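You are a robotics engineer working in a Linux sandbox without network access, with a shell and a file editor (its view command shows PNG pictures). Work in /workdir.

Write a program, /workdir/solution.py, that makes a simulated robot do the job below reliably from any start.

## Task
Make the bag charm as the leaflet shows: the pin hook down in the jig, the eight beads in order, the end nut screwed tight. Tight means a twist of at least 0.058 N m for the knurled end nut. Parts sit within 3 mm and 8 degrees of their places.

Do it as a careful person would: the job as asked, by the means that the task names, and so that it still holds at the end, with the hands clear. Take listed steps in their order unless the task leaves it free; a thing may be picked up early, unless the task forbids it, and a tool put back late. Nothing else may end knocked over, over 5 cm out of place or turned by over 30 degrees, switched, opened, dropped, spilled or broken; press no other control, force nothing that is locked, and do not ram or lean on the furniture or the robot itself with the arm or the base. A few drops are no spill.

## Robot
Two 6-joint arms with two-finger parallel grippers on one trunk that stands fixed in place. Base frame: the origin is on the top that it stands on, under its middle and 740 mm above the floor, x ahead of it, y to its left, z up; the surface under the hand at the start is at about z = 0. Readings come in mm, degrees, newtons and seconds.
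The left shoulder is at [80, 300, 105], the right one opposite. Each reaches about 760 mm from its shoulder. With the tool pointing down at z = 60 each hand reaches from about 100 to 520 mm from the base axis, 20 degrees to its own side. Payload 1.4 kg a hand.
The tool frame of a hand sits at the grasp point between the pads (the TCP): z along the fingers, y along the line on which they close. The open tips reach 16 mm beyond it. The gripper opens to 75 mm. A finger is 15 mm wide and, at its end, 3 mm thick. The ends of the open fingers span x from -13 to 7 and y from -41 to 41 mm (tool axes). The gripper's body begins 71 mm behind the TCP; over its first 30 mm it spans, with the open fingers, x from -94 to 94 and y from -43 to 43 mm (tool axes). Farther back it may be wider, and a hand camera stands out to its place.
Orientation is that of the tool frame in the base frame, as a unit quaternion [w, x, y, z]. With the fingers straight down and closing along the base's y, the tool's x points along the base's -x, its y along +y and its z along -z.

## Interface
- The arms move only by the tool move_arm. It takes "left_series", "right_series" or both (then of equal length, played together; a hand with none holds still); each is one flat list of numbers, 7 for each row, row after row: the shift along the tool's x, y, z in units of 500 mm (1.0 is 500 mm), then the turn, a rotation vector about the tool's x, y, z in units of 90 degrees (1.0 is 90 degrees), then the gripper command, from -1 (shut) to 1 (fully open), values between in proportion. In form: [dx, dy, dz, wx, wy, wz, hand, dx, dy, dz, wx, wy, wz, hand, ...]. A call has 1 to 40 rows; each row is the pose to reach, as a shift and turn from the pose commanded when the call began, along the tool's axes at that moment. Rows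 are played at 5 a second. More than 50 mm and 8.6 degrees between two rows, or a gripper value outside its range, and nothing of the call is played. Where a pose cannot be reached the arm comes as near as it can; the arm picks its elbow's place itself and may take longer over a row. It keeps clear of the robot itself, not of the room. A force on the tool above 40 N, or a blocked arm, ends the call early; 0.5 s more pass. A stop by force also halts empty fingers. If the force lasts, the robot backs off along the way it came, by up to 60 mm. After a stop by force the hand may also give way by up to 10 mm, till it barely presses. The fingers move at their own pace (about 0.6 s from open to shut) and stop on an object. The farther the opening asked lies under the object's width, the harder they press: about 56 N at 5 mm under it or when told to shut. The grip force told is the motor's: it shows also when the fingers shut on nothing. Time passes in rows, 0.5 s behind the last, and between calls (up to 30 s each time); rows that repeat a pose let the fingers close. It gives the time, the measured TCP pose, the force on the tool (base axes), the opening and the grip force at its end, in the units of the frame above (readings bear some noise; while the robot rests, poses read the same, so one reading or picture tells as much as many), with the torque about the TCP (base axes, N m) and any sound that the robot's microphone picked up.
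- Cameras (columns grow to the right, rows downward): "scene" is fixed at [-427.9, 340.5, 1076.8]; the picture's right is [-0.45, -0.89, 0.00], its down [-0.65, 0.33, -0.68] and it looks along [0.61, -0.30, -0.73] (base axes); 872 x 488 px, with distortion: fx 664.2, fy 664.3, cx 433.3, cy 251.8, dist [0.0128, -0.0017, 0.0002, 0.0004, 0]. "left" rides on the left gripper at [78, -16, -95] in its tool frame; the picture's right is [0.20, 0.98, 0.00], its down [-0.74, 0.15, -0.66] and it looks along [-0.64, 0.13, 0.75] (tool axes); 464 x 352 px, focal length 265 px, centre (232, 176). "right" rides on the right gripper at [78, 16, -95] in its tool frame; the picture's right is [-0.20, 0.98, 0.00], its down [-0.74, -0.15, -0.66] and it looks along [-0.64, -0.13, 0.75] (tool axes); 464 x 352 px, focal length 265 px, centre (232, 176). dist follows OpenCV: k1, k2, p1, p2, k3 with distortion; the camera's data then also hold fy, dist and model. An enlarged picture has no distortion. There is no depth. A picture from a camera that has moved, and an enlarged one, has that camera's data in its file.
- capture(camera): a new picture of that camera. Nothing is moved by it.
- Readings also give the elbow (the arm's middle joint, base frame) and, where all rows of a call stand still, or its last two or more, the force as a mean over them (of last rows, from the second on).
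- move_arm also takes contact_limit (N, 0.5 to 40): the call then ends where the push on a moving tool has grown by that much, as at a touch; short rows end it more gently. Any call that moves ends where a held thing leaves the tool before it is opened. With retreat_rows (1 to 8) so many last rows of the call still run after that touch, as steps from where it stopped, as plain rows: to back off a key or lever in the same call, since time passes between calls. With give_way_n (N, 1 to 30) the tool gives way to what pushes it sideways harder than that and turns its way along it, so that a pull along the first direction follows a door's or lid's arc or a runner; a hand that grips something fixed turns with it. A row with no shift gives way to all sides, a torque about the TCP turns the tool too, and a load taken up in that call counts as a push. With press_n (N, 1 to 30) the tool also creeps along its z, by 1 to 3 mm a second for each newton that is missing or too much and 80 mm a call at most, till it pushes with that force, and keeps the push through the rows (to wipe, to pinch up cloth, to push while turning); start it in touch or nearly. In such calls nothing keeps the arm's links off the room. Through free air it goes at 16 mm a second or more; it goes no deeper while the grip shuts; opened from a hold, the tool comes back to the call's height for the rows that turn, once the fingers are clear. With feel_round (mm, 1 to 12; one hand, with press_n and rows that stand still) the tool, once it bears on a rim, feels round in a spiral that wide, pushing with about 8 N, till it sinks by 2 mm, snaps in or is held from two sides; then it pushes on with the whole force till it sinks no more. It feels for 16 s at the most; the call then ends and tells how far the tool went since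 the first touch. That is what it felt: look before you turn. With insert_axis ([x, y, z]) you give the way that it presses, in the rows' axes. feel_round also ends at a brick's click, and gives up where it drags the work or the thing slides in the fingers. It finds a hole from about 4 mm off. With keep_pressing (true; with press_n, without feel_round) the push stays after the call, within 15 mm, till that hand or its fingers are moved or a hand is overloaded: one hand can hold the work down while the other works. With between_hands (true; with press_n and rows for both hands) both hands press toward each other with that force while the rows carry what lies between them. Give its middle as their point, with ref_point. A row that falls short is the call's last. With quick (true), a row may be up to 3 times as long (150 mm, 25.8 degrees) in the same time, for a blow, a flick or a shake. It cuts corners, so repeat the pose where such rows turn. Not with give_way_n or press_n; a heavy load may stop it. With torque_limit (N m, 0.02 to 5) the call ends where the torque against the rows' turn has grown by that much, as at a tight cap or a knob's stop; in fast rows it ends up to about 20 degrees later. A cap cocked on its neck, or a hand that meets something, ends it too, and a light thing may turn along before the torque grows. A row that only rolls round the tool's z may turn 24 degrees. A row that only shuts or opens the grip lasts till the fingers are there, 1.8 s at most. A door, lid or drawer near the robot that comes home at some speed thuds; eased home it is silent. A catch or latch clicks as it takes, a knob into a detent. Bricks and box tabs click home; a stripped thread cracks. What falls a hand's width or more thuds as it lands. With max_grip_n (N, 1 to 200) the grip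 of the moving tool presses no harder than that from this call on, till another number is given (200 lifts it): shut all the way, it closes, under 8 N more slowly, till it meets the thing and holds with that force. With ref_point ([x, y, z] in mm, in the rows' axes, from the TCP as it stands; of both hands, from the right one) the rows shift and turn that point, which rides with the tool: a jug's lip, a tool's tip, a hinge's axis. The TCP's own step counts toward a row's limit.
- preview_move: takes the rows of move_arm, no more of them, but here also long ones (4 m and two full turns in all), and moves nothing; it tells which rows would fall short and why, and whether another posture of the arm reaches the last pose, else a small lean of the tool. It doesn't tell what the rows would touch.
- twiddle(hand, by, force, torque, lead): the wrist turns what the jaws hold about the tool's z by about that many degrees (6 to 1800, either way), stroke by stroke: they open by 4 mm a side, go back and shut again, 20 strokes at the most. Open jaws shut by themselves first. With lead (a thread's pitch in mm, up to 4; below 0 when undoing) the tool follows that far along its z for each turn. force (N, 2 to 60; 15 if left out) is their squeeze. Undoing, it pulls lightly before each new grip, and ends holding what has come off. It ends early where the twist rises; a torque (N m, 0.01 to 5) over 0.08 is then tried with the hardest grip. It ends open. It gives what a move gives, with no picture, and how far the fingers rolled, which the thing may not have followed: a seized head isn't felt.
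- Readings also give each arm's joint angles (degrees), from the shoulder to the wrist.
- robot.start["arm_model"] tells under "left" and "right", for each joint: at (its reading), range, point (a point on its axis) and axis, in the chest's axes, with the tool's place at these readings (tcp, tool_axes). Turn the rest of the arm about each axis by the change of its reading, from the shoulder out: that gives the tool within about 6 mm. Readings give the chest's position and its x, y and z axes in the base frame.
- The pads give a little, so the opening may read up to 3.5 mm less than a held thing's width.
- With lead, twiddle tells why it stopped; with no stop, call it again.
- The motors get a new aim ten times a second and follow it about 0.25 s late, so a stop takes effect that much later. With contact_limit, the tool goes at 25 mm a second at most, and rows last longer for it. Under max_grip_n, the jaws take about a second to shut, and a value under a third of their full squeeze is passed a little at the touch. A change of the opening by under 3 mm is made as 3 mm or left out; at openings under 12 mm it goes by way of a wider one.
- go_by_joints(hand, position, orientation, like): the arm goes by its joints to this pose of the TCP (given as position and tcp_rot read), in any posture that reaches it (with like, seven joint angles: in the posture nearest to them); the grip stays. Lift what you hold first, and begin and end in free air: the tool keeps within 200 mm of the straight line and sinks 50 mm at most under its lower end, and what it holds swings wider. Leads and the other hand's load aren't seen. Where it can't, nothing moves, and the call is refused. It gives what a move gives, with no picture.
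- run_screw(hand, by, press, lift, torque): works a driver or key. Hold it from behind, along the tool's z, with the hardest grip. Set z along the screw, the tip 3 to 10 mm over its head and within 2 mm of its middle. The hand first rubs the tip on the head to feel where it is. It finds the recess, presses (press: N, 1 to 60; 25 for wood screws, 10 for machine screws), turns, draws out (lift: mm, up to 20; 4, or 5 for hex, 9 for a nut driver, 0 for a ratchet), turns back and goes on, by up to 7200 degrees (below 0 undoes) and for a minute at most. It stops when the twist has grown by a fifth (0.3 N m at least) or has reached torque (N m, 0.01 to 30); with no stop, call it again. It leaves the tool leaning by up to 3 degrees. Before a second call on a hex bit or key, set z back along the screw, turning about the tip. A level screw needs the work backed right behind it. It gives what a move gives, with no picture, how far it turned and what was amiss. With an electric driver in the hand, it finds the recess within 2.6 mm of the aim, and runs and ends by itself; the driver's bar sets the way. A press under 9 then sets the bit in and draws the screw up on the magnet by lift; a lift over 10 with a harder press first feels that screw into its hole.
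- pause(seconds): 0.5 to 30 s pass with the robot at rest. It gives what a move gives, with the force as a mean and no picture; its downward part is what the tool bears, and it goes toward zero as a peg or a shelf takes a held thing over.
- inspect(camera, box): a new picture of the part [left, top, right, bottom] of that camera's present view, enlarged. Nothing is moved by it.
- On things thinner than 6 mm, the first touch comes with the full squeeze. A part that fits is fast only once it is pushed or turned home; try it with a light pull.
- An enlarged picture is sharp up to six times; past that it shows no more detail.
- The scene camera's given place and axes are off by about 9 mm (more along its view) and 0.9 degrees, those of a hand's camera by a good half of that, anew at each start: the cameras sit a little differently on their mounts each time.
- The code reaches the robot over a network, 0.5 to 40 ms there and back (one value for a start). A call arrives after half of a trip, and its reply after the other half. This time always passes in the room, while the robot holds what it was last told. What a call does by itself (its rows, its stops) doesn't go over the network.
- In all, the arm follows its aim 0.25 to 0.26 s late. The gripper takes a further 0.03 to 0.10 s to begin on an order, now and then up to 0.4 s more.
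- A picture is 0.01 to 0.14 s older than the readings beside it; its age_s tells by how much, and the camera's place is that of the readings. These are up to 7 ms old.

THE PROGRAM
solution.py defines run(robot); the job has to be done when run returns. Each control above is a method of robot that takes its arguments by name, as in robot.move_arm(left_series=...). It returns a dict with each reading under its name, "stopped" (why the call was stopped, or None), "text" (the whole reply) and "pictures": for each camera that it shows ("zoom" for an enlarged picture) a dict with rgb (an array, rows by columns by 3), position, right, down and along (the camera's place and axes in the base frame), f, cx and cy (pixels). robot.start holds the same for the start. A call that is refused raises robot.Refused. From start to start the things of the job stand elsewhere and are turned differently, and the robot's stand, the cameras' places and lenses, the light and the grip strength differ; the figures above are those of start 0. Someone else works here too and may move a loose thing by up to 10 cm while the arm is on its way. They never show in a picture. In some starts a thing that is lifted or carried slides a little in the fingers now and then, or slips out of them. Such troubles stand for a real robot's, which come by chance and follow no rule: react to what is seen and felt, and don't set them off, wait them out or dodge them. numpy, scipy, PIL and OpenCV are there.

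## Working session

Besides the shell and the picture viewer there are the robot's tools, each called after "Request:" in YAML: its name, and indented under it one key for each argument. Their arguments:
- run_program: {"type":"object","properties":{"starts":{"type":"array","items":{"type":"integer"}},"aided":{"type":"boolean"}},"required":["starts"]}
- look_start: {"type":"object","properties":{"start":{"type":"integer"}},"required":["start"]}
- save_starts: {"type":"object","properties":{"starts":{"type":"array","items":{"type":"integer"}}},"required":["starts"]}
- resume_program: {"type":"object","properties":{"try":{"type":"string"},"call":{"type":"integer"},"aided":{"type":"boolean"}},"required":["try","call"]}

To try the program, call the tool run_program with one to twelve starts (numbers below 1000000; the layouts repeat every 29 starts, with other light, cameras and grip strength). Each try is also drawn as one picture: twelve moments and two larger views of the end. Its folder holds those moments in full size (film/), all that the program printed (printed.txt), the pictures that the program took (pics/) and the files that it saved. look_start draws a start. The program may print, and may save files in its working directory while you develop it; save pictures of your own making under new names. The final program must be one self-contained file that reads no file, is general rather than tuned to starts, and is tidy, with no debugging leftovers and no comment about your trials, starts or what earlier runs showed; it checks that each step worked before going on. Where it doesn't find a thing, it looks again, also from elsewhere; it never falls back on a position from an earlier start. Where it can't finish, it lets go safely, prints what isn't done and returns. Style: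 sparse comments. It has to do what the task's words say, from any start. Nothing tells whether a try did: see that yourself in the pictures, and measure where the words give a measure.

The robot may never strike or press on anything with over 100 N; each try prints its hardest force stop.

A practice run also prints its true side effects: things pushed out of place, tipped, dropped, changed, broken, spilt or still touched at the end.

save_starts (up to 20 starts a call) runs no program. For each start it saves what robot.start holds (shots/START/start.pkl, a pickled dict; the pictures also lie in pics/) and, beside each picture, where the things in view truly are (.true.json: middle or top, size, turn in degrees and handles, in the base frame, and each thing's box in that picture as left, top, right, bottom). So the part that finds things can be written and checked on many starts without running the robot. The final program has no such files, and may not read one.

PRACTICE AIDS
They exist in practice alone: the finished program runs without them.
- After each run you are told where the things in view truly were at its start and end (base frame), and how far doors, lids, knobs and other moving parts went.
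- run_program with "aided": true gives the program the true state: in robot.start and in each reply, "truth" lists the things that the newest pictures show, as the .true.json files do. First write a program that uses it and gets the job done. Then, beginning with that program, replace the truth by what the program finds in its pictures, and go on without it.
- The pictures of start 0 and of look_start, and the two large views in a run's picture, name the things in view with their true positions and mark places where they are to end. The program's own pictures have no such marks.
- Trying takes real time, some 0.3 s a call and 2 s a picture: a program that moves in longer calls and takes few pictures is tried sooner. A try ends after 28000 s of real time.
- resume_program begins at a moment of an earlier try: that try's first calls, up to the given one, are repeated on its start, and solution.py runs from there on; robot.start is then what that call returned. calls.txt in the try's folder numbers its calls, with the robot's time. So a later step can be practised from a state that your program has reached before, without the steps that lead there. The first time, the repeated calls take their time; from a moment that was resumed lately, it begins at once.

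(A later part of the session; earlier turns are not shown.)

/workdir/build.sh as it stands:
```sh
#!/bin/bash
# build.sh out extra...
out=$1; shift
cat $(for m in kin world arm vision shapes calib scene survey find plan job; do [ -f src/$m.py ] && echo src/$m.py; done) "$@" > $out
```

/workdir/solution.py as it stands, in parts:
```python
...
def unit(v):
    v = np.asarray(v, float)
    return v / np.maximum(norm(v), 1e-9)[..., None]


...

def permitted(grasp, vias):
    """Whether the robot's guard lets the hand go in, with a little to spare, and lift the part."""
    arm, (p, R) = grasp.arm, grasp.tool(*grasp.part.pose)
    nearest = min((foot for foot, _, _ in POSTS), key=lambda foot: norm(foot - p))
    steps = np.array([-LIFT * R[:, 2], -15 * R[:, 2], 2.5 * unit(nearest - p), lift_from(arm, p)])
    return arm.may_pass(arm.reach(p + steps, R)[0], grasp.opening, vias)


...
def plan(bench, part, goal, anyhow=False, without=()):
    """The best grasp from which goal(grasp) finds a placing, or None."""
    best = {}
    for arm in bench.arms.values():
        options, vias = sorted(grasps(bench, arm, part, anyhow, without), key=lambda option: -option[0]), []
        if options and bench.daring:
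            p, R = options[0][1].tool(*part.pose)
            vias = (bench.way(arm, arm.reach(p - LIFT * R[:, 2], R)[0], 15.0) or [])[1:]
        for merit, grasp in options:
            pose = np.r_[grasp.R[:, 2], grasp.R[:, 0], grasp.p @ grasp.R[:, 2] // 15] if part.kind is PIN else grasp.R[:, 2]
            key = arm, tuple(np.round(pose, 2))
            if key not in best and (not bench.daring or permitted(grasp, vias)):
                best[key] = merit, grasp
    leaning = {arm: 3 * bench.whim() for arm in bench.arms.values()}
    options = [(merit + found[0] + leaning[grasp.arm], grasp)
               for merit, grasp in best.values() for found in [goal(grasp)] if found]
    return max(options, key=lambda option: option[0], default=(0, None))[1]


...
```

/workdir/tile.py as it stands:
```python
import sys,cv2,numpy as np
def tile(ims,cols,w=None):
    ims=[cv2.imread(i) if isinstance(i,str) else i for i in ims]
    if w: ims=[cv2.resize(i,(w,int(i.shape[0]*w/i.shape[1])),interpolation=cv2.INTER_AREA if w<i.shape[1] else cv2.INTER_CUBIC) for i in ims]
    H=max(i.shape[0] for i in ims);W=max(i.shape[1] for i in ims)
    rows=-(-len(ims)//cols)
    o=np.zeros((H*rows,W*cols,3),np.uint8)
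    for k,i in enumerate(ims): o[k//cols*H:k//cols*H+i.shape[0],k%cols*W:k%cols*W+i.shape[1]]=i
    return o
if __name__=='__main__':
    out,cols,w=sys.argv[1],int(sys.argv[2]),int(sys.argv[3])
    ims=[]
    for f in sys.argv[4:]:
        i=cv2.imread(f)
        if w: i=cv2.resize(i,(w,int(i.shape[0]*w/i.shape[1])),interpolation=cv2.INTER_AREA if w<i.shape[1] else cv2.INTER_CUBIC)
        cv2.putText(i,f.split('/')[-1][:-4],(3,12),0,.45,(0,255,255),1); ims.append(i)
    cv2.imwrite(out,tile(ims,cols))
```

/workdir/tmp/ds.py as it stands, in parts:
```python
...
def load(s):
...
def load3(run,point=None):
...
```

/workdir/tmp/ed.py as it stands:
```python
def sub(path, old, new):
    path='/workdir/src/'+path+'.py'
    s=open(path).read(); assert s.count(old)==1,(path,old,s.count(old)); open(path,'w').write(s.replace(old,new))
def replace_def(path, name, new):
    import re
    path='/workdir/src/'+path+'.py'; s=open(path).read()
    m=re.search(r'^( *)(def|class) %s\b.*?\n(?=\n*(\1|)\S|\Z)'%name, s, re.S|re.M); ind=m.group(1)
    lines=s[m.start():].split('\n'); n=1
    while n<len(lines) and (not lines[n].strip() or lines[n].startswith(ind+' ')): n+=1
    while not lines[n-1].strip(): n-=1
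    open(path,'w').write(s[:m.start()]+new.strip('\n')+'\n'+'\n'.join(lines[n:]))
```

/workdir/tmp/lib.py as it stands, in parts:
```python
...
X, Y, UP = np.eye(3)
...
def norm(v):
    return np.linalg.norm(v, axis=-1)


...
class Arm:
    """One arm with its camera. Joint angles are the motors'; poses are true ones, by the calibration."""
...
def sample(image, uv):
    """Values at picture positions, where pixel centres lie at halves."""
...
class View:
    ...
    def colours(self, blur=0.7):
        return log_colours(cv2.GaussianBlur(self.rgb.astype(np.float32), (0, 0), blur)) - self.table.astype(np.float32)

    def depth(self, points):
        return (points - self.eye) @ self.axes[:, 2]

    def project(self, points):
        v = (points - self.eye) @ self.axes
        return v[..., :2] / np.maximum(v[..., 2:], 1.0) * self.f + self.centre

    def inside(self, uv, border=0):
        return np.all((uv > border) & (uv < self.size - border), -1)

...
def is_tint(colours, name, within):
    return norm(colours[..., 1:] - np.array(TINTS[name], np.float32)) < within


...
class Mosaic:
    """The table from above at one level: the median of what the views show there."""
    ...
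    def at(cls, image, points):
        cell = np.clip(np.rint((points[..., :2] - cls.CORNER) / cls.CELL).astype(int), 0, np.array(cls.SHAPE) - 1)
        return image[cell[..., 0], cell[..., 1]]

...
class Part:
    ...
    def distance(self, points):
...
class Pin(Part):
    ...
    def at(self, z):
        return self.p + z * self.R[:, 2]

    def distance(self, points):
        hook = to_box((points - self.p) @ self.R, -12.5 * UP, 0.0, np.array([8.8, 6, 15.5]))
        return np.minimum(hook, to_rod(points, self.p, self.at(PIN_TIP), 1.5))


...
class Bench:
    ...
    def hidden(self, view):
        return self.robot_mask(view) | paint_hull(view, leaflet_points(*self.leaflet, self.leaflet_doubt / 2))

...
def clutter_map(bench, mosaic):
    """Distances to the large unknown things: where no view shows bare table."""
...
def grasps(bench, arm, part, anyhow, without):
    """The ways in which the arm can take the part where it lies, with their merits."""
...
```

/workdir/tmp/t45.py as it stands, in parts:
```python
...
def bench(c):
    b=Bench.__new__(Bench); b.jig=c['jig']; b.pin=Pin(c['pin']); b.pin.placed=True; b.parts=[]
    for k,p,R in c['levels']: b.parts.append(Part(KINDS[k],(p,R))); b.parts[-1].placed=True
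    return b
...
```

```bash
cd /workdir && cp -r src tmp/src_v10 && PYTHONPATH=tmp python - <<'E'
from ed import *
sub('plan','def permitted(grasp, vias):\n    """Whether the robot\'s guard lets the hand go in, with a little to spare, and lift the part."""','def permitted(grasp, vias, spare):\n    """Whether the robot\'s guard lets the hand go in, with so much to spare, and lift the part."""')
sub('plan','2.5 * unit(nearest - p)','spare * unit(nearest - p)')
sub('plan','(not bench.daring or permitted(grasp, vias))','(not bench.daring or permitted(grasp, vias, max(2.5 - bench.setbacks, 0)))')
E
./build.sh solution.py src/dev.py src/full.py && python -c "import ast;ast.parse(open('solution.py').read())"; cat tmp/o_a.txt | tail -1 | cut -c1-300
```

```text
24 4/23s pi r t-25/37 z39 o16 d0 | go r t25/0 z14 o16 d62 | te r t35/0 z11 o16 d38 | wh r t35/0 z9 o16 d20 | or r t35/0 z11 o16 d2 | wh r t35/0 z11 o16 d2 | pu r t25/0 z11 o16 d2 | go r t30/0 z14 o16 d2 | nu r t25/0 z11 o16 d2
```

Request:
run_program:
  starts: [348,349,358,341,259,353]
  aided: true

```text
start 348: the program ran to its end; ended at 1706 s after 1158 calls; force stops 0; side effects: none; picture: runs/052_start348/film.png
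truly, at the start (base frame, mm): charm pin middle [513.0, -126.0, 22.0], turned 42.0 degrees; gold disc bead middle [297.0, 64.0, 5.0], turned 33.0 degrees; teal barrel bead middle [367.0, -44.0, 10.0], turned 24.0 degrees; white round bead middle [341.0, 99.0, 9.0], turned -124.0 degrees; large orange bead middle [261.0, 36.0, 12.0], turned 29.0 degrees; white round bead middle [153.0, -82.0, 9.0], turned 107.0 degrees; purple cube bead middle [248.0, 176.0, 9.0], turned -154.0 degrees; teal barrel bead middle [287.0, -13.0, 10.0], turned 165.0 degrees; gold disc bead middle [379.0, -306.0, 5.0], turned 104.0 degrees; knurled end nut middle [142.0, -144.0, 8.0], turned 174.0 degrees; bead board middle [385.0, -166.0, 8.0], turned -45.0 degrees; pink round bead middle [407.0, -145.0, 19.0], turned -45.0 degrees; leaflet middle [399.0, 274.0, 133.0], turned -52.0 degrees; pin rest middle [516.0, -128.0, 13.0], turned -48.0 degrees; green cube bead middle [99.0, 163.0, 19.0], turned -45.0 degrees; bead board middle [117.0, 103.0, 8.0], turned -45.0 degrees
truly, at the end (base frame, mm): charm pin middle [233.0, -50.0, 93.0], turned -47.0 degrees; gold disc bead middle [234.0, -50.0, 42.0], turned -13.0 degrees; teal barrel bead middle [234.0, -50.0, 152.0], turned -2.0 degrees; white round bead middle [234.0, -49.0, 75.0], turned -163.0 degrees; large orange bead middle [234.0, -49.0, 95.0], turned -37.0 degrees; white round bead middle [234.0, -50.0, 116.0], turned 130.0 degrees; purple cube bead middle [233.0, -50.0, 133.0], turned -139.0 degrees; teal barrel bead middle [234.0, -50.0, 56.0], turned 81.0 degrees; gold disc bead middle [234.0, -50.0, 166.0], turned 154.0 degrees; knurled end nut middle [233.0, -50.0, 178.0], turned 172.0 degrees; sealed bead jar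 middle [226.0, 622.0, 40.0], turned -45.0 degrees; sealed bead jar middle [156.0, 679.0, 40.0], turned -54.0 degrees; leaflet middle [399.0, 274.0, 133.0], turned -52.0 degrees; green cube bead middle [99.0, 163.0, 19.0], turned -45.0 degrees; bead board middle [117.0, 103.0, 8.0], turned -45.0 degrees; bead board middle [385.0, -166.0, 8.0], turned -45.0 degrees
The charm is made.

start 349: the program ran to its end; ended at 932 s after 774 calls; force stops 0; side effects: none; picture: runs/052_start349/film.png
truly, at the start (base frame, mm): charm pin middle [332.0, -266.0, 22.0], turned -1.0 degrees; gold disc bead middle [215.0, 300.0, 5.0], turned 65.0 degrees; teal barrel bead middle [292.0, -92.0, 10.0], turned 64.0 degrees; white round bead middle [36.0, -102.0, 9.0], turned 4.0 degrees; large orange bead middle [93.0, 11.0, 12.0], turned 139.0 degrees; white round bead middle [303.0, 51.0, 9.0], turned 119.0 degrees; purple cube bead middle [111.0, 147.0, 9.0], turned 67.0 degrees; teal barrel bead middle [251.0, -44.0, 10.0], turned 29.0 degrees; gold disc bead middle [318.0, -14.0, 5.0], turned -116.0 degrees; knurled end nut middle [80.0, -101.0, 8.0], turned 0.0 degrees; pin rest middle [332.0, -269.0, 13.0], turned -91.0 degrees; green cube bead middle [235.0, 195.0, 19.0], turned -90.0 degrees; bead board middle [205.0, -240.0, 8.0], turned -90.0 degrees; sealed bead jar middle [630.0, 340.0, 40.0], turned -81.0 degrees; leaflet middle [490.0, 39.0, 133.0], turned -98.0 degrees; bead board middle [205.0, 140.0, 8.0], turned -90.0 degrees
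truly, at the end (base frame, mm): gold disc bead middle [180.0, -50.0, 166.0], turned -51.0 degrees; teal barrel bead middle [180.0, -50.0, 152.0], turned 86.0 degrees; white round bead middle [180.0, -50.0, 116.0], turned -55.0 degrees; large orange bead middle [180.0, -50.0, 95.0], turned 37.0 degrees; white round bead middle [180.0, -49.0, 75.0], turned 124.0 degrees; purple cube bead middle [180.0, -50.0, 133.0], turned 0.0 degrees; teal barrel bead middle [180.0, -50.0, 56.0], turned 43.0 degrees; gold disc bead middle [180.0, -50.0, 41.0], turned -66.0 degrees; pink round bead middle [235.0, -240.0, 19.0], turned -90.0 degrees; bead board middle [205.0, -240.0, 8.0], turned -90.0 degrees; green cube bead middle [235.0, 195.0, 19.0], turned -90.0 degrees; pin rest middle [332.0, -269.0, 13.0], turned -91.0 degrees; black barrel bead middle [175.0, 140.0, 20.0], turned -90.0 degrees; bead board middle [205.0, 140.0, 8.0], turned -90.0 degrees
The charm is made.

start 358: the program ran to its end; ended at 785 s after 682 calls; force stops 0; side effects: none; picture: runs/052_start358/film.png
truly, at the start (base frame, mm): charm pin middle [470.0, -172.0, 22.0], turned 3.0 degrees; teal barrel bead middle [344.0, 86.0, 10.0], turned 19.0 degrees; white round bead middle [424.0, 271.0, 9.0], turned 164.0 degrees; large orange bead middle [385.0, -26.0, 12.0], turned -145.0 degrees; white round bead middle [472.0, 91.0, 9.0], turned -99.0 degrees; purple cube bead middle [369.0, 22.0, 9.0], turned 125.0 degrees; teal barrel bead middle [147.0, 330.0, 10.0], turned 22.0 degrees; gold disc bead middle [291.0, -97.0, 15.0], turned 177.0 degrees; knurled end nut middle [393.0, 112.0, 8.0], turned 31.0 degrees; bead board middle [305.0, 240.0, 8.0], turned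 -90.0 degrees; pin rest middle [470.0, -175.0, 13.0], turned -87.0 degrees; pink round bead middle [320.0, -152.0, 19.0], turned -71.0 degrees; bead board middle [292.0, -162.0, 8.0], turned -71.0 degrees; leaflet middle [626.0, 68.0, 133.0], turned -87.0 degrees; sealed bead jar middle [730.0, 440.0, 40.0], turned -81.0 degrees; cord spool middle [740.0, -420.0, 20.0], turned -99.0 degrees
truly, at the end (base frame, mm): charm pin middle [280.0, 50.0, 93.0], turned 90.0 degrees; gold disc bead middle [278.0, 391.0, 5.0], turned -173.0 degrees; teal barrel bead middle [280.0, 50.0, 56.0], turned 41.0 degrees; white round bead middle [280.0, 51.0, 116.0], turned 118.0 degrees; large orange bead middle [280.0, 50.0, 95.0], turned -157.0 degrees; white round bead middle [280.0, 50.0, 75.0], turned -75.0 degrees; purple cube bead middle [280.0, 51.0, 133.0], turned -178.0 degrees; teal barrel bead middle [147.0, 330.0, 10.0], turned 22.0 degrees; gold disc bead middle [280.0, 50.0, 41.0], turned -139.0 degrees; knurled end nut middle [393.0, 112.0, 8.0], turned 31.0 degrees; green cube bead middle [335.0, 295.0, 19.0], turned -90.0 degrees; black barrel bead middle [275.0, 240.0, 20.0], turned -90.0 degrees; bead board middle [305.0, 240.0, 8.0], turned -90.0 degrees; bead board middle [292.0, -162.0, 8.0], turned -71.0 degrees
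Not done: the teal bead, the gold bead, setting the nut on, screwing the nut tight (the teal part cannot be reached).

start 341: the program ran to its end; ended at 1040 s after 841 calls; force stops 0; side effects: none; picture: runs/052_start341/film.png
truly, at the start (base frame, mm): charm pin middle [409.0, -168.0, 22.0], turned 2.0 degrees; gold disc bead middle [209.0, 169.0, 5.0], turned 107.0 degrees; teal barrel bead middle [433.0, 138.0, 10.0], turned 148.0 degrees; white round bead middle [440.0, 204.0, 9.0], turned 97.0 degrees; large orange bead middle [497.0, -174.0, 12.0], turned -157.0 degrees; white round bead middle [158.0, 43.0, 9.0], turned 121.0 degrees; purple cube bead middle [324.0, 143.0, 9.0], turned -112.0 degrees; teal barrel bead middle [364.0, 247.0, 20.0], turned -154.0 degrees; gold disc bead middle [359.0, 61.0, 5.0], turned -134.0 degrees; knurled end nut middle [413.0, -2.0, 8.0], turned -45.0 degrees; green cube bead middle [342.0, 320.0, 19.0], turned -92.0 degrees; bead board middle [310.0, 266.0, 8.0], turned -92.0 degrees; black barrel bead middle [280.0, 267.0, 20.0], turned -92.0 degrees; pin rest middle [409.0, -171.0, 13.0], turned -88.0 degrees; pink round bead middle [335.0, -140.0, 19.0], turned -90.0 degrees; bead board middle [305.0, -140.0, 8.0], turned -90.0 degrees
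truly, at the end (base frame, mm): gold disc bead middle [280.0, 51.0, 166.0], turned 38.0 degrees; teal barrel bead middle [281.0, 50.0, 56.0], turned 71.0 degrees; white round bead middle [281.0, 50.0, 75.0], turned -12.0 degrees; large orange bead middle [280.0, 51.0, 95.0], turned -67.0 degrees; white round bead middle [280.0, 51.0, 116.0], turned -148.0 degrees; purple cube bead middle [280.0, 51.0, 133.0], turned 179.0 degrees; teal barrel bead middle [280.0, 51.0, 152.0], turned -178.0 degrees; gold disc bead middle [280.0, 50.0, 42.0], turned -73.0 degrees; knurled end nut middle [280.0, 51.0, 178.0], turned -2.0 degrees; black barrel bead middle [280.0, 267.0, 20.0], turned -92.0 degrees; green cube bead middle [342.0, 320.0, 19.0], turned -92.0 degrees; bead board middle [310.0, 266.0, 8.0], turned -92.0 degrees; bead board middle [305.0, -140.0, 8.0], turned -90.0 degrees; pink round bead middle [335.0, -140.0, 19.0], turned -90.0 degrees; pin rest middle [409.0, -171.0, 13.0], turned -88.0 degrees
The charm is made.

start 259: the program ran to its end; ended at 973 s after 809 calls; force stops 0; side effects: none; picture: runs/052_start259/film.png
truly, at the start (base frame, mm): charm pin middle [409.0, -98.0, 22.0], turned -8.0 degrees; teal barrel bead middle [490.0, 158.0, 10.0], turned -73.0 degrees; white round bead middle [109.0, 106.0, 9.0], turned -151.0 degrees; large orange bead middle [484.0, 6.0, 12.0], turned -174.0 degrees; white round bead middle [194.0, -55.0, 9.0], turned 120.0 degrees; purple cube bead middle [355.0, 15.0, 9.0], turned -107.0 degrees; teal barrel bead middle [420.0, 41.0, 10.0], turned -1.0 degrees; gold disc bead middle [198.0, -197.0, 5.0], turned 96.0 degrees; knurled end nut middle [353.0, -38.0, 8.0], turned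 -115.0 degrees; green cube bead middle [335.0, 245.0, 19.0], turned -90.0 degrees; pink round bead middle [335.0, -190.0, 19.0], turned -90.0 degrees; bead board middle [305.0, 190.0, 8.0], turned -90.0 degrees; bead board middle [305.0, -190.0, 8.0], turned -90.0 degrees; pin rest middle [409.0, -101.0, 13.0], turned -98.0 degrees; leaflet middle [662.0, 64.0, 133.0], turned -94.0 degrees; sealed bead jar middle [730.0, 390.0, 40.0], turned -81.0 degrees
truly, at the end (base frame, mm): charm pin middle [280.0, 0.0, 93.0], turned 92.0 degrees; teal barrel bead middle [280.0, 0.0, 56.0], turned -35.0 degrees; white round bead middle [280.0, 0.0, 116.0], turned -55.0 degrees; large orange bead middle [280.0, 0.0, 95.0], turned 123.0 degrees; white round bead middle [280.0, 0.0, 75.0], turned 70.0 degrees; purple cube bead middle [280.0, 0.0, 133.0], turned -88.0 degrees; teal barrel bead middle [280.0, 0.0, 152.0], turned -81.0 degrees; gold disc bead middle [280.0, 0.0, 166.0], turned 169.0 degrees; knurled end nut middle [280.0, 0.0, 178.0], turned -99.0 degrees; green cube bead middle [335.0, 245.0, 19.0], turned -90.0 degrees; black barrel bead middle [275.0, 190.0, 20.0], turned -90.0 degrees; bead board middle [305.0, 190.0, 8.0], turned -90.0 degrees; bead board middle [305.0, -190.0, 8.0], turned -90.0 degrees; pink round bead middle [335.0, -190.0, 19.0], turned -90.0 degrees
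The charm is made.

start 353: the program ran to its end; ended at 1318 s after 1118 calls; force stops 0; side effects: none; picture: runs/052_start353/film.png
truly, at the start (base frame, mm): charm pin middle [430.0, -129.0, 22.0], turned 5.0 degrees; gold disc bead middle [126.0, 272.0, 5.0], turned 5.0 degrees; teal barrel bead middle [142.0, 105.0, 10.0], turned 15.0 degrees; white round bead middle [99.0, -86.0, 9.0], turned 12.0 degrees; large orange bead middle [354.0, 90.0, 12.0], turned 102.0 degrees; white round bead middle [441.0, 193.0, 9.0], turned -86.0 degrees; purple cube bead middle [126.0, 206.0, 9.0], turned 173.0 degrees; teal barrel bead middle [416.0, 369.0, 8.0], turned -160.0 degrees; gold disc bead middle [466.0, 84.0, 5.0], turned -43.0 degrees; knurled end nut middle [182.0, 62.0, 8.0], turned 160.0 degrees; bead board middle [331.0, 329.0, 8.0], turned -89.0 degrees; green cube bead middle [360.0, 384.0, 19.0], turned -89.0 degrees; black barrel bead middle [301.0, 329.0, 20.0], turned -89.0 degrees; pin rest middle [431.0, -132.0, 13.0], turned -85.0 degrees; pink round bead middle [335.0, -90.0, 19.0], turned -90.0 degrees; bead board middle [305.0, -90.0, 8.0], turned -90.0 degrees
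truly, at the end (base frame, mm): charm pin middle [280.0, 100.0, 93.0], turned 89.0 degrees; gold disc bead middle [280.0, 100.0, 166.0], turned -26.0 degrees; teal barrel bead middle [280.0, 100.0, 56.0], turned -6.0 degrees; white round bead middle [280.0, 100.0, 75.0], turned 103.0 degrees; large orange bead middle [280.0, 100.0, 95.0], turned 155.0 degrees; white round bead middle [280.0, 100.0, 116.0], turned -63.0 degrees; purple cube bead middle [280.0, 100.0, 133.0], turned -94.0 degrees; teal barrel bead middle [280.0, 100.0, 152.0], turned 81.0 degrees; gold disc bead middle [280.0, 100.0, 42.0], turned -117.0 degrees; knurled end nut middle [280.0, 100.0, 178.0], turned -151.0 degrees; black barrel bead middle [301.0, 329.0, 20.0], turned -89.0 degrees; green cube bead middle [360.0, 384.0, 19.0], turned -89.0 degrees; bead board middle [331.0, 329.0, 8.0], turned -89.0 degrees; bead board middle [305.0, -90.0, 8.0], turned -90.0 degrees
The charm is made.
```

```bash
cd /workdir; for s in 348 349 358 341 259 353; do echo == $s; grep -E "MISHAP|TROUBLE" runs/052_start$s/out.txt | cut -c1-170 | head -12; tail -1 runs/052_start$s/out.txt; done; grep -n "teal" runs/052_start358/out.txt | grep -vE "spot_held|measure|align|confirm" | cut -c1-170 | sed -n 1,40p
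```

```text
== 348
 415 c256 MISHAP stand_pin the pin part could not be set right
 621 c377 MISHAP stand_pin the pin part could not be set right
1967 c1158 END rss 466.564 cpu 333.11868069
== 349
1200 c774 END rss 474.168 cpu 103.373801307
== 358
 611 c469  restage(teal@[148.3 336.8  10. ] z[-0. -0.  1.]) TROUBLE the teal part cannot be reached
 611 c469 MISHAP thread the teal part cannot be reached
 629 c478  restage(teal@[149.  334.8  10. ] z[ 0. -0.  1.]) TROUBLE the teal part cannot be reached
 629 c478 MISHAP thread the teal part cannot be reached
 647 c487  restage(teal@[149.2 334.4  10. ] z[ 0. -0.  1.]) TROUBLE the teal part cannot be reached
 647 c487 MISHAP thread the teal part cannot be reached
 666 c496  restage(teal@[150.2 333.   10. ] z[0. 0. 1.]) TROUBLE the teal part cannot be reached
 666 c496 MISHAP thread the teal part cannot be reached
 708 c548  restage(teal@[148.7 335.5  10. ] z[ 0. -0.  1.]) TROUBLE the teal part cannot be reached
 708 c548 MISHAP thread the teal part cannot be reached
 730 c558  restage(teal@[149.9 333.9  10. ] z[ 0. -0.  1.]) TROUBLE the teal part cannot be reached
 730 c558 MISHAP thread the teal part cannot be reached
 866 c682 END rss 469.348 cpu 179.898143406
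== 341
1481 c841 END rss 449.072 cpu 101.978231453
== 259
1258 c809 END rss 519.984 cpu 127.228743322
== 353
 498 c365   refit(white@[447.5 188.3   9. ] z[-0. -0.  1.] (v236,v237)) TROUBLE the white part is not where it was
 498 c365  take(grasp(left hp[-0.5  0.  11. ] axis[-0.5   0.   -0.87] open36)) TROUBLE the white part is not where it was
 498 c365 MISHAP thread the white part is not where it was
 676 c525  align(grasp(left hp[-2.4 -0.8 10.5] axis[-0.42 -0.    0.91] open33) [283.51  98.54 200.57] arr [283.51  98.54 184.07] 30 (,([283.51  98.54 180.07],arr))) TROUB
 676 c525 MISHAP thread a pose is out of reach
1703 c1118 END rss 477.472 cpu 180.203865625
9: 239 c172 jig [283.6   53.29   0.06] 89.91559319385105 rest [ 472.77 -171.31   -0.01] teal@[347.5  89.4  10.2] z[0. 0. 1.] teal@[149.7 334.1   9.8] z[0. 0. 1.] purple@[
82: 354 c259 STEP thread teal
84: 359 c262  examine(teal@[347.5  89.4  10.2] z[0. 0. 1.]) -> True
85: 362 c262  plan(teal@[347.3  89.5  10. ] z[ 0. -0.  1.]) -> grasp(left hp[-0.5  0.  11. ] axis[-0.57  0.   -0.82] open33)
86: 365 c265   refit(teal@[347.3  89.5  10. ] z[ 0. -0.  1.] (v172)) -> None
88: 367 c269   refit(teal@[348.4  90.2  10. ] z[0. 0. 1.] (v172,v173)) -> None
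261: 588 c464 STEP thread teal
263: 595 c468  examine(teal@[149.7 334.1   9.8] z[0. 0. 1.]) -> True
264: 596 c468  plan(teal@[148.3 336.8  10. ] z[-0. -0.  1.]) -> None
265: 596 c468   handy_way(left [161.43  82.49   0.  ] teal@[148.3 336.8  10. ] z[-0. -0.  1.]) -> ([ 0.42 -0.91 -0.  ],1.00)
266: 596 c468   handy_way(right [158.35  67.05   0.  ] teal@[148.3 336.8  10. ] z[-0. -0.  1.]) -> ([ 0.26  0.97 -0.  ],1.00)
267: 598 c468   plan(teal@[148.3 336.8  10. ] z[-0. -0.  1.]) -> None
270: 606 c469   plan(teal@[148.3 336.8  10. ] z[-0. -0.  1.]) -> None
273: 609 c469   plan(teal@[148.3 336.8  10. ] z[-0. -0.  1.]) -> None
276: 611 c469   plan(teal@[148.3 336.8  10. ] z[-0. -0.  1.]) -> None
279: 611 c469  restage(teal@[148.3 336.8  10. ] z[-0. -0.  1.]) TROUBLE the teal part cannot be reached
280: 611 c469 MISHAP thread the teal part cannot be reached
291: 618 c475 STEP thread teal
292: 620 c477  examine(teal@[148.3 336.8  10. ] z[-0. -0.  1.]) -> True
293: 621 c477  plan(teal@[149.  334.8  10. ] z[ 0. -0.  1.]) -> None
294: 621 c477   handy_way(left [161.43  82.49   0.  ] teal@[149.  334.8  10. ] z[ 0. -0.  1.]) -> ([ 0.42 -0.91 -0.  ],1.00)
295: 621 c477   handy_way(right [158.35  67.05   0.  ] teal@[149.  334.8  10. ] z[ 0. -0.  1.]) -> ([ 0.26  0.97 -0.  ],1.00)
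296: 622 c477   plan(teal@[149.  334.8  10. ] z[ 0. -0.  1.]) -> None
299: 626 c478   plan(teal@[149.  334.8  10. ] z[ 0. -0.  1.]) -> None
302: 627 c478   plan(teal@[149.  334.8  10. ] z[ 0. -0.  1.]) -> None
305: 629 c478   plan(teal@[149.  334.8  10. ] z[ 0. -0.  1.]) -> None
308: 629 c478  restage(teal@[149.  334.8  10. ] z[ 0. -0.  1.]) TROUBLE the teal part cannot be reached
309: 629 c478 MISHAP thread the teal part cannot be reached
320: 635 c484 STEP thread teal
321: 637 c486  examine(teal@[149.  334.8  10. ] z[ 0. -0.  1.]) -> True
322: 637 c486  plan(teal@[149.2 334.4  10. ] z[ 0. -0.  1.]) -> None
323: 637 c486   handy_way(left [161.43  82.49   0.  ] teal@[149.2 334.4  10. ] z[ 0. -0.  1.]) -> ([ 0.42 -0.91 -0.  ],1.00)
324: 637 c486   handy_way(right [158.35  67.05   0.  ] teal@[149.2 334.4  10. ] z[ 0. -0.  1.]) -> ([ 0.26  0.97 -0.  ],1.00)
325: 639 c486   plan(teal@[149.2 334.4  10. ] z[ 0. -0.  1.]) -> None
328: 643 c487   plan(teal@[149.2 334.4  10. ] z[ 0. -0.  1.]) -> None
331: 645 c487   plan(teal@[149.2 334.4  10. ] z[ 0. -0.  1.]) -> None
334: 647 c487   plan(teal@[149.2 334.4  10. ] z[ 0. -0.  1.]) -> None
337: 647 c487  restage(teal@[149.2 334.4  10. ] z[ 0. -0.  1.]) TROUBLE the teal part cannot be reached
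338: 647 c487 MISHAP thread the teal part cannot be reached
349: 653 c493 STEP thread teal
```

```bash
cd /workdir && ls runs | grep -E "043" ; grep -n "teal" runs/043_start213/out.txt | grep -E "plan|restage|examine" | cut -c1-170 | head -20; python - <<'E'
import json,glob
for s in (10,300,329,358):
    for f in glob.glob(f'/workdir/shots/{s}/pics/*.true.json'):
        for t in json.load(open(f)) if isinstance(json.load(open(f)),list) else json.load(open(f))['things']:
            if 'teal' in t['name']: print(s,f[-20:],t['name'],t.get('centre'))
E
```

```text
043_start203
043_start206
043_start213
043_start216
043_start217
043_start221
78: 262 c211  examine(teal@[349.4  88.8  10.1] z[0. 0. 1.]) -> True
79: 264 c211  plan(teal@[348.1  89.   10. ] z[-0.  0.  1.]) -> grasp(left hp[-0.5  0.  11. ] axis[-0.57  0.   -0.82] open33)
282: 589 c456  examine(teal@[151.7 334.3   9.8] z[0. 0. 1.]) -> True
283: 590 c456  plan(teal@[150.4 333.1  10. ] z[-0. -0.  1.]) -> grasp(left hp[-1.5  0.  11. ] axis[ 0.5   0.   -0.87] open33)
10 /000_scene.true.json teal barrel bead [344.0, 86.0, 10.0]
10 /000_scene.true.json teal barrel bead [147.0, 330.0, 10.0]
10 /000_right.true.json teal barrel bead [344.0, 86.0, 10.0]
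10 /000_right.true.json teal barrel bead [147.0, 330.0, 10.0]
10 s/000_left.true.json teal barrel bead [344.0, 86.0, 10.0]
10 s/000_left.true.json teal barrel bead [147.0, 330.0, 10.0]
300 /000_scene.true.json teal barrel bead [344.0, 86.0, 10.0]
300 /000_scene.true.json teal barrel bead [147.0, 330.0, 10.0]
300 /000_right.true.json teal barrel bead [344.0, 86.0, 10.0]
300 /000_right.true.json teal barrel bead [147.0, 330.0, 10.0]
300 s/000_left.true.json teal barrel bead [344.0, 86.0, 10.0]
300 s/000_left.true.json teal barrel bead [147.0, 330.0, 10.0]
329 /000_scene.true.json teal barrel bead [344.0, 86.0, 10.0]
329 /000_scene.true.json teal barrel bead [147.0, 330.0, 10.0]
329 /000_right.true.json teal barrel bead [344.0, 86.0, 10.0]
329 /000_right.true.json teal barrel bead [147.0, 330.0, 10.0]
329 s/000_left.true.json teal barrel bead [344.0, 86.0, 10.0]
329 s/000_left.true.json teal barrel bead [147.0, 330.0, 10.0]
358 /000_scene.true.json teal barrel bead [344.0, 86.0, 10.0]
358 /000_scene.true.json teal barrel bead [147.0, 330.0, 10.0]
358 /000_right.true.json teal barrel bead [344.0, 86.0, 10.0]
358 /000_right.true.json teal barrel bead [147.0, 330.0, 10.0]
358 s/000_left.true.json teal barrel bead [344.0, 86.0, 10.0]
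358 s/000_left.true.json teal barrel bead [147.0, 330.0, 10.0]
```

```bash
cd /workdir && export OMP_NUM_THREADS=1 OPENBLAS_NUM_THREADS=1 && ./build.sh tmp/lib.py && cd tmp && cat > t71.py <<'E'
from ds import *
import lib
Arm.may_pass=lambda *a:True
b,V=load3('052_358','thread7')
print([ (p.kind.name,p.p.round()) for p in b.parts if not p.placed])
part=[p for p in b.parts if p.kind.name=='teal' and not p.placed][0]
print(b.leaflet,b.leaflet_doubt,b.boards)
arm=b.arms['left']
for b.daring in (0,40):
    print(b.daring,len(grasps(b,arm,part,True,[])),len(grasps(b,b.arms['right'],part,True,[])))
print('clutter', Mosaic.at(b.clutter,part.p[None]), b.distance(part.p[None]+20*UP,[part]),b.distance(part.p[None]+20*UP,[part,b.clutter]))
im=(b.clutter<1).astype(np.uint8)*255
cv2.imwrite('o.png',im); print(im.shape)
E
python t71.py; grep -n "class Mosaic" -A32 ../src/vision.py; cat ../src/survey.py
```

```text
[('teal', array([150., 334.,  10.])), ('pink', array([ 324., -149.,   19.])), ('green', array([339., 298.,  18.])), ('black', array([278., 243.,  20.])), ('gold', array([281., 394.,   5.]))]
(array([534.,  62.,   0.]), np.float64(-1.5081154764474194)) 15.0 [(array([ 294.93, -158.4 ,   -0.02]), array([[-0.32, -0.95,  0.  ],
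       [ 0.95, -0.32,  0.  ],
       [-0.  ,  0.  ,  1.  ]])), (array([307.72, 243.27,  -0.02]), array([[ 0., -1.,  0.],
       [ 1.,  0.,  0.],
       [-0.,  0.,  1.]]))]
0 0 0
40 0 0
clutter [18.48] [18.48] [29.84]
(420, 560)
209:class Mosaic:
210-    """The table from above at one level: the median of what the views show there."""
211-
212-    CELL, CORNER, SHAPE = 2.5, np.array([-250, -700]), (420, 560)
213-
214-    @classmethod
215-    def at(cls, image, points):
216-        cell = np.clip(np.rint((points[..., :2] - cls.CORNER) / cls.CELL).astype(int), 0, np.array(cls.SHAPE) - 1)
217-        return image[cell[..., 0], cell[..., 1]]
218-
219-    def __init__(self, views, masks, level):
220-        flat = np.dstack(np.indices(self.SHAPE)) * self.CELL + self.CORNER
221-        self.places = np.dstack([flat, np.full(self.SHAPE, level)]).astype(np.float32)
222-        layers = np.full(self.places.shape + (len(views),), 9999, np.int16)
223-        count, self.bare = np.zeros(self.SHAPE, int), np.zeros(self.SHAPE, bool)
224-        for number, (view, mask) in enumerate(zip(views, masks)):
225-            local = (self.places - view.eye.astype(np.float32)) @ view.axes.astype(np.float32)
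226-            uv = local[..., :2] / np.maximum(local[..., 2:], 1) * np.float32(view.f) + view.centre.astype(np.float32)
227-            seen = view.inside(uv, 2) & (local[..., 2] > 50) & (view.eye[2] - level > 0.45 * norm(local))
228-            seen[seen] = ~mask[tuple(uv[seen].astype(int).T[::-1])]
229-            if seen.any():
230-                colours = sample(view.colours(), uv[seen])
231-                layers[seen, :, number] = 1000 * colours
232-                self.bare[seen] |= is_tint(colours, "table", 0.14) & (colours[:, 0] > -0.9)
233-                count += seen
234-        layers.sort()
235-        middle = sum(np.take_along_axis(layers, np.maximum(count - k, 0)[..., None, None] // 2, -1)[..., 0] for k in (0, 1))
236-        self.seen = count > 0
237-        self.colours = np.where(self.seen[..., None], middle / 2000, 0).astype(np.float32)
238-
239-    def rectangles(self, likeness, half, count):
240-        """The best places and yaws of rectangles filled with likeness and bare around, with scores."""
241-        span = int((norm(half) + 14) / self.CELL)


# -------------------------------------------------------------- the survey

# inward turn, radius, height, swing and tilt of the poses that each arm looks from
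SURVEY = [(-25, 200, 190, 0, 12), (15, 200, 190, 0, 12), (55, 200, 190, 0, 12), (95, 200, 190, 10, 15),
          (85, 300, 160, -55, 15), (65, 340, 180, 45, 22), (50, 400, 200, -10, 28), (25, 300, 130, 55, 25),
          (5, 380, 170, -10, 20), (-5, 330, 130, 75, 10)]
OUTSKIRTS = [(130, 200, 190, 0, 20), (100, 330, 190, 20, 25), (30, 470, 170, 0, 35), (0, 470, 170, 0, 35),
             (-30, 370, 190, 0, 25), (-70, 230, 190, 0, 15), (-120, 200, 190, 0, 15)]


def scene_tiles(bench):
    return [bench.zoom(bench.scene, uv, 2.7) for uv in itertools.product((145, 436, 727), (81, 244, 407))]


def look_round(bench, poses):
    """Yields the view from each of these poses of each arm."""
    for arm in bench.arms.values():
        bench.park(bench.other(arm))
        for pose in poses:
            q = bench.polar_pose(arm, *pose)
            if q is not None:
                bench.travel(arm, q, grip=75)
                yield bench.capture(arm)
    bench.park(arm)


def gather_views(bench):
    """Wide views, close-ups of beads and fingertip sightings from all three cameras."""
    wide, close, tips = scene_tiles(bench), [], []
    for number, view in enumerate(look_round(bench, SURVEY)):
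        arm = view.camera
        wide.append(view)
        spots = [uv for _, uv, _ in colour_blobs(view, bench.hidden(view))]
        close += [bench.zoom(arm, uv, 6) for uv in spots if norm(view.on_level(uv, 10) - view.eye) < 480]
        for sign in (-1, 1) if number % 3 == 1 else ():
            p, R = arm.pose
            tips.append(fingertip(bench.close_up(arm, p + R @ [4, sign * 39, 12], 20), sign))
    return wide, close, [tip for tip in tips if tip]


def upright_poses(kind, p):
    return [(p, spin(2, yaw * DEG)) for yaw in (range(0, 90, 10) if kind.square else [0])]


def calibrate(bench, wide, close, tips):
    """Calibrates the arms and cameras on the beads, and gives those."""
    blobs = [(view, name, uv) for view in wide for name, uv, _ in colour_blobs(view, bench.hidden(view))]
    beads = calibrate_roughly(bench.cameras, blobs, tips)
    for reach in (6, 2):
        sightings = []
        for view in close + [view for view in wide if view.camera is bench.scene]:
            view.update()
            for kind, mark in beads:
                p = mark.state[:3]
                if view.inside(view.project(p), 12 * view.f / view.depth(p)):
                    fit = search(view, kind.shape, upright_poses(kind, p), reach, [6, 6, 6, 0.01, 0.01, 1], count=2)
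                    if fit and fit.score > 0.38:
                        sightings.append(Sighting(view, mark, view.project(fit.p), 0.5))
            view.fields.clear()
        for kind, mark in beads:
            mark.level, mark.doubt = rest_level(kind, mark.state[2] - 2), 0.5
        if len(sightings) < 12:
            raise Trouble("too few beads are in view to calibrate on")
        adjust(bench.cameras, sightings, tips)
    for view in wide + close:
        view.update()
    return [Part(kind, mark.pose) for kind, mark in beads if any(s.mark is mark for s in sightings)]


def fit_fixture(views, masks, shape, pose):
    def shows(view, mask):
        uv = view.project(pose[0] + 15 * UP)
        return view.inside(uv, 20) and not mask[int(uv[1]), int(uv[0])] and 50 < view.depth(pose[0]) < 2 * view.f

    views = [view for view, mask in zip(views, masks) if shows(view, mask)]
    return Fit(views, shape, Fit(views, shape, pose, LYING_FLAT, reach=7).pose, LYING_FLAT, reach=2.5)


def woodiness(mosaic):
    colours = mosaic.colours
    return np.clip(-4 * (colours[..., 1] + colours[..., 2]), 0, 1) * is_tint(colours, "wood", 0.3) * (colours[..., 0] > -0.2)


def clutter_map(bench, mosaic):
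    """Distances to the large unknown things: where no view shows bare table."""
    flat = mosaic.places * [1, 1, 0]
    known = [to_fixture(flat, *fixture) for fixture in bench.fixtures()] + [to_feet(flat) - 10]
    unknown = (mosaic.seen & ~mosaic.bare & (np.min(known, 0) > 8)).astype(np.uint8)
    large = cv2.morphologyEx(unknown, cv2.MORPH_OPEN, cv2.getStructuringElement(cv2.MORPH_ELLIPSE, (13, 13)))
    return np.maximum(cv2.distanceTransform(1 - large, cv2.DIST_L2, 5) * mosaic.CELL - 10, 0)


def find_fixtures(bench, views):
    """Finds the leaflet, the boards, the jig, the pin's rest and the clutter."""
    bench.note_leaflet(views, 15.0)
    masks = [bench.hidden(view) for view in views]
    low, high = Mosaic(views, masks, 9), Mosaic(views, masks, JIG_TOP)

    def best(found, shape):
        fits = [fit_fixture(views, masks, shape, pose) for _, pose in found]
        return sorted([fit for fit in fits if fit.score > 0.2], key=lambda fit: -fit.score)

    jigs = best(high.rectangles(woodiness(high), JIG_HALF, 3), JIG)
    if not jigs:
        raise Trouble("the jig was not found")
    bench.jig = jigs[0].pose
    grey = is_tint(low.colours, "grey", 0.17) & (low.colours[..., 0] > 0)
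    bench.boards = [fit.pose for fit in best(low.rectangles(grey, BOARD_HALF, 3), BOARD)[:2]]
    wood = woodiness(low) * (to_fixture(low.places, bench.jig, JIG_BOXES) > 12)
    bench.rest = next((fit.pose for fit in best(low.rectangles(wood, REST_HALF, 2), REST)), None)
    bench.clutter = clutter_map(bench, low)
    for view in views:
        view.fields.clear()


def survey(bench):
    first = bench.zoom(bench.scene, (0, 0), 1)
    bench.note_leaflet([first], 70.0)
    for arm in bench.arms.values():
        bench.park(arm)
    bench.note_leaflet([first, bench.zoom(bench.scene, (0, 0), 1)], 70.0)
    wide, close, tips = gather_views(bench)
    bench.parts = calibrate(bench, wide, close, tips)
    bench.views = wide
    find_fixtures(bench, wide)
```

```bash
cd /workdir/tmp && export OMP_NUM_THREADS=1 OPENBLAS_NUM_THREADS=1 && cat > t72.py <<'E'
from ds import *
def cl(run,point='take_stock0'):
    b,V=load3(run,point)
    W=[v for v in V if v.tag=='scene_tiles'][:9]+[v for v in V if v.tag=='look_round' and v.f<300]
    masks=[b.hidden(v) for v in W]
    low=Mosaic(W,masks,9)
    c=low.colours
    im=np.clip(np.exp(c[...,0])*150,0,255).astype(np.uint8); im=np.dstack([im]*3); im[~low.seen]=(60,0,0)
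    im[low.seen&~low.bare,2]=255
    im[b.clutter<.1,1]=255
    return b,W,masks,low,im[::-1,::-1]
if __name__=='__main__':
    out=[cl(r)[-1] for r in sys.argv[1:]]
    cv2.imwrite('o.png',np.concatenate(out,1))
E
python t72.py 052_358 043_213
```

```text
(no output)
```

View /workdir/tmp/o.png

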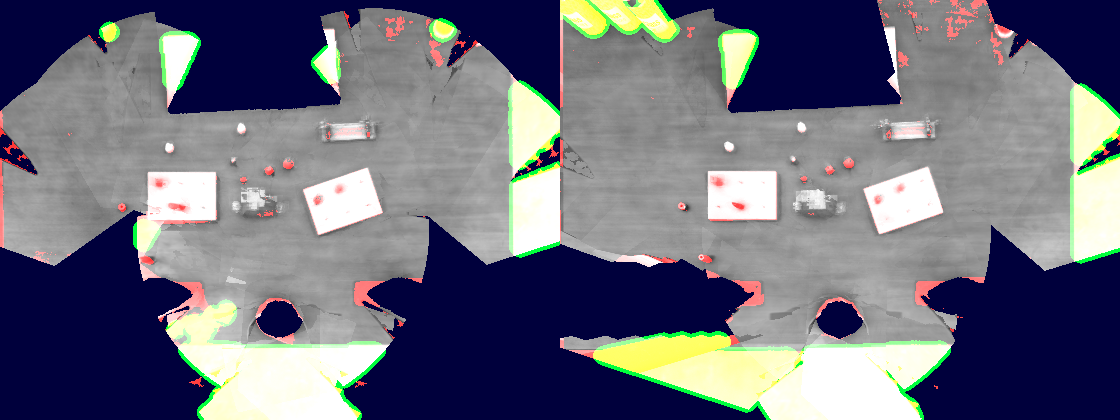

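```bash
cd /workdir/tmp && export OMP_NUM_THREADS=1 OPENBLAS_NUM_THREADS=1 && cat > t73.py <<'E'
from t72 import *
b,W,masks,low,im=cl('052_358')
tiles=[]
for P in ([205,335,9],[-20,200,9]):
  P=np.array(P,float)
  for v,m in zip(W,masks):
    uv=v.project(P)
    if v.inside(uv,2) and v.depth(P)>50:
        steep=(v.eye[2]-9)/norm(P-v.eye)
        print(P,v.camera.side,v.e['n'],uv.round(),'masked',m[int(uv[1]),int(uv[0])],'steep %.2f'%steep,sample(v.colours(),uv[None]).round(2))
        if not m[int(uv[1]),int(uv[0])] and steep>.45:
            t=bgr(v); t[m]=t[m]*.5+np.array([0,0,100]); cv2.circle(t,tuple(uv.astype(int).tolist()),8,(0,255,0),2); tiles.append(cv2.resize(t,(464,300)))
print(len(tiles))
while len(tiles)%3: tiles.append(tiles[0]*0)
cv2.imwrite('o.png',np.concatenate([np.concatenate(tiles[i:i+3],1) for i in range(0,len(tiles),3)]))
E
python t73.py
```

```text
[205. 335.   9.] scene 6 [151. 245.] masked False steep 0.38 [[ 0.32 -0.11  0.13]]
[205. 335.   9.] right 70 [385. 185.] masked False steep 0.43 [[ 0.17 -0.07  0.12]]
[205. 335.   9.] right 76 [138. 216.] masked True steep 0.40 [[-1.15 -0.21  0.16]]
[205. 335.   9.] right 79 [417. 161.] masked False steep 0.44 [[ 0.08 -0.01  0.02]]
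[205. 335.   9.] right 86 [194. 164.] masked False steep 0.47 [[ 0.29 -0.12  0.16]]
[205. 335.   9.] right 98 [369. 181.] masked False steep 0.27 [[ 0.3  -0.14  0.18]]
[-20. 200.   9.] scene 3 [508. 393.] masked True steep 0.43 [[-0.59 -0.26  0.37]]
[-20. 200.   9.] right 76 [244. 179.] masked True steep 0.51 [[ 0.21 -0.19  0.23]]
[-20. 200.   9.] right 86 [346. 119.] masked False steep 0.52 [[ 0.36 -0.12  0.14]]
2
```

View /workdir/tmp/o.png

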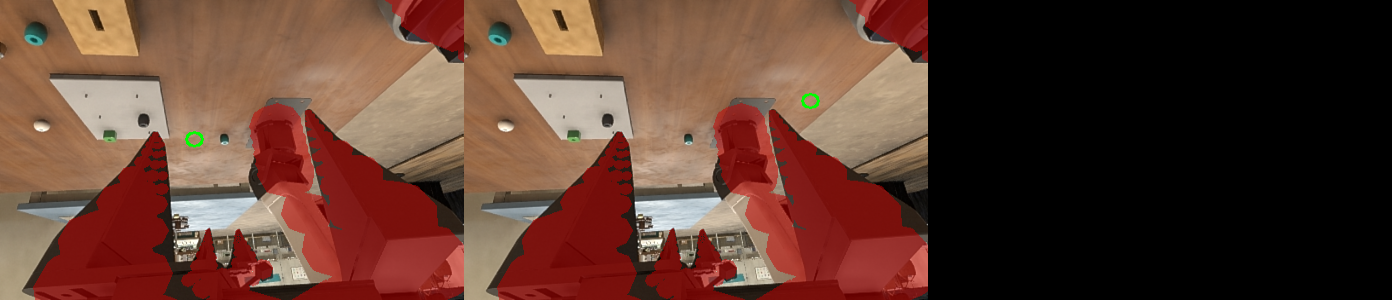

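```bash
cd /workdir && PYTHONPATH=tmp python - <<'E'
from ed import *
sub('vision','''            seen = view.inside(uv, 2) & (local[..., 2] > 50) & (view.eye[2] - level > 0.45 * norm(local))
            seen[seen] = ~mask[tuple(uv[seen].astype(int).T[::-1])]
            if seen.any():
                colours = sample(view.colours(), uv[seen])
                layers[seen, :, number] = 1000 * colours
                self.bare[seen] |= is_tint(colours, "table", 0.14) & (colours[:, 0] > -0.9)
                count += seen
''','''            slope = (view.eye[2] - level) / norm(local)
            seen = view.inside(uv, 2) & (local[..., 2] > 50) & (slope > 0.25)
            seen[seen] = ~mask[tuple(uv[seen].astype(int).T[::-1])]
            if seen.any():
                colours, steep = sample(view.colours(), uv[seen]), seen & (slope > 0.45)
                self.bare[seen] |= is_tint(colours, "table", 0.14) & (colours[:, 0] > -0.9)
                layers[steep, :, number] = 1000 * colours[steep[seen]]
                count += steep
''')
E
export OMP_NUM_THREADS=1 OPENBLAS_NUM_THREADS=1 && ./build.sh tmp/lib.py && cd tmp && cat > t74.py <<'E'
from t72 import *
import os
out=[]
for run in sys.argv[1:]:
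    try: b,W,masks,low,im=cl(run)
    except Exception as e: print(run,e); continue
    P=low.places; zone=(P[...,0]>0)&(P[...,0]<520)&(np.abs(P[...,1])<450)
    new=clutter_map(b,low)
    print(run,'old',int(((b.clutter<.1)&zone).sum()),'new',int(((new<.1)&zone).sum()),'all',int((b.clutter<.1).sum()),int((new<.1).sum()),flush=True)
    im=im[::-1,::-1].copy(); im[...,1]=im[...,0]; im[new<.1,1]=255
    out.append(cv2.resize(im[::-1,::-1],(336,252)))
while len(out)%4: out.append(out[0]*0)
cv2.imwrite(os.environ.get('O','o.png'),np.concatenate([np.concatenate(out[i:i+4],1) for i in range(0,len(out),4)]))
E
R1=$(ls ../runs | grep -E "^(052|046)" | sed 's/_start/_/'); R2=$(ls ../runs | grep -E "^(043|044)" | sed 's/_start/_/'); (O=o2.png python t74.py $R2 > o_b.txt 2>&1 &); python t74.py $R1; sleep 20; cat o_b.txt
```

```text
046_237 old 863 new 863 all 46351 45643
046_241 old 270 new 270 all 48132 42298
046_243 old 4368 new 3824 all 27349 25579
046_252 old 47 new 47 all 43726 40182
046_256 old 4778 new 4177 all 48194 46461
046_259 old 0 new 0 all 25942 20397
052_259 old 0 new 0 all 20678 20296
052_341 old 359 new 1 all 49841 47970
052_348 old 338 new 338 all 17067 16140
052_349 old 3256 new 3256 all 29223 28839
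052_353 old 0 new 0 all 44649 42241
052_358 old 1326 new 614 all 26549 25729
043_203 old 0 new 0 all 27528 27493
043_206 old 1028 new 0 all 40358 38740
043_213 old 0 new 0 all 34487 33391
043_216 old 0 new 0 all 44912 44021
043_217 old 1546 new 1064 all 22521 21012
043_221 old 0 new 0 all 40814 39148
044_207 old 55 new 55 all 50207 47141
044_211 old 0 new 0 all 32931 30501
044_223 old 94 new 94 all 39114 38832
044_224 old 47 new 47 all 40194 39392
044_225 old 1167 new 0 all 33565 31353
044_226 old 162 new 83 all 33730 32139
```

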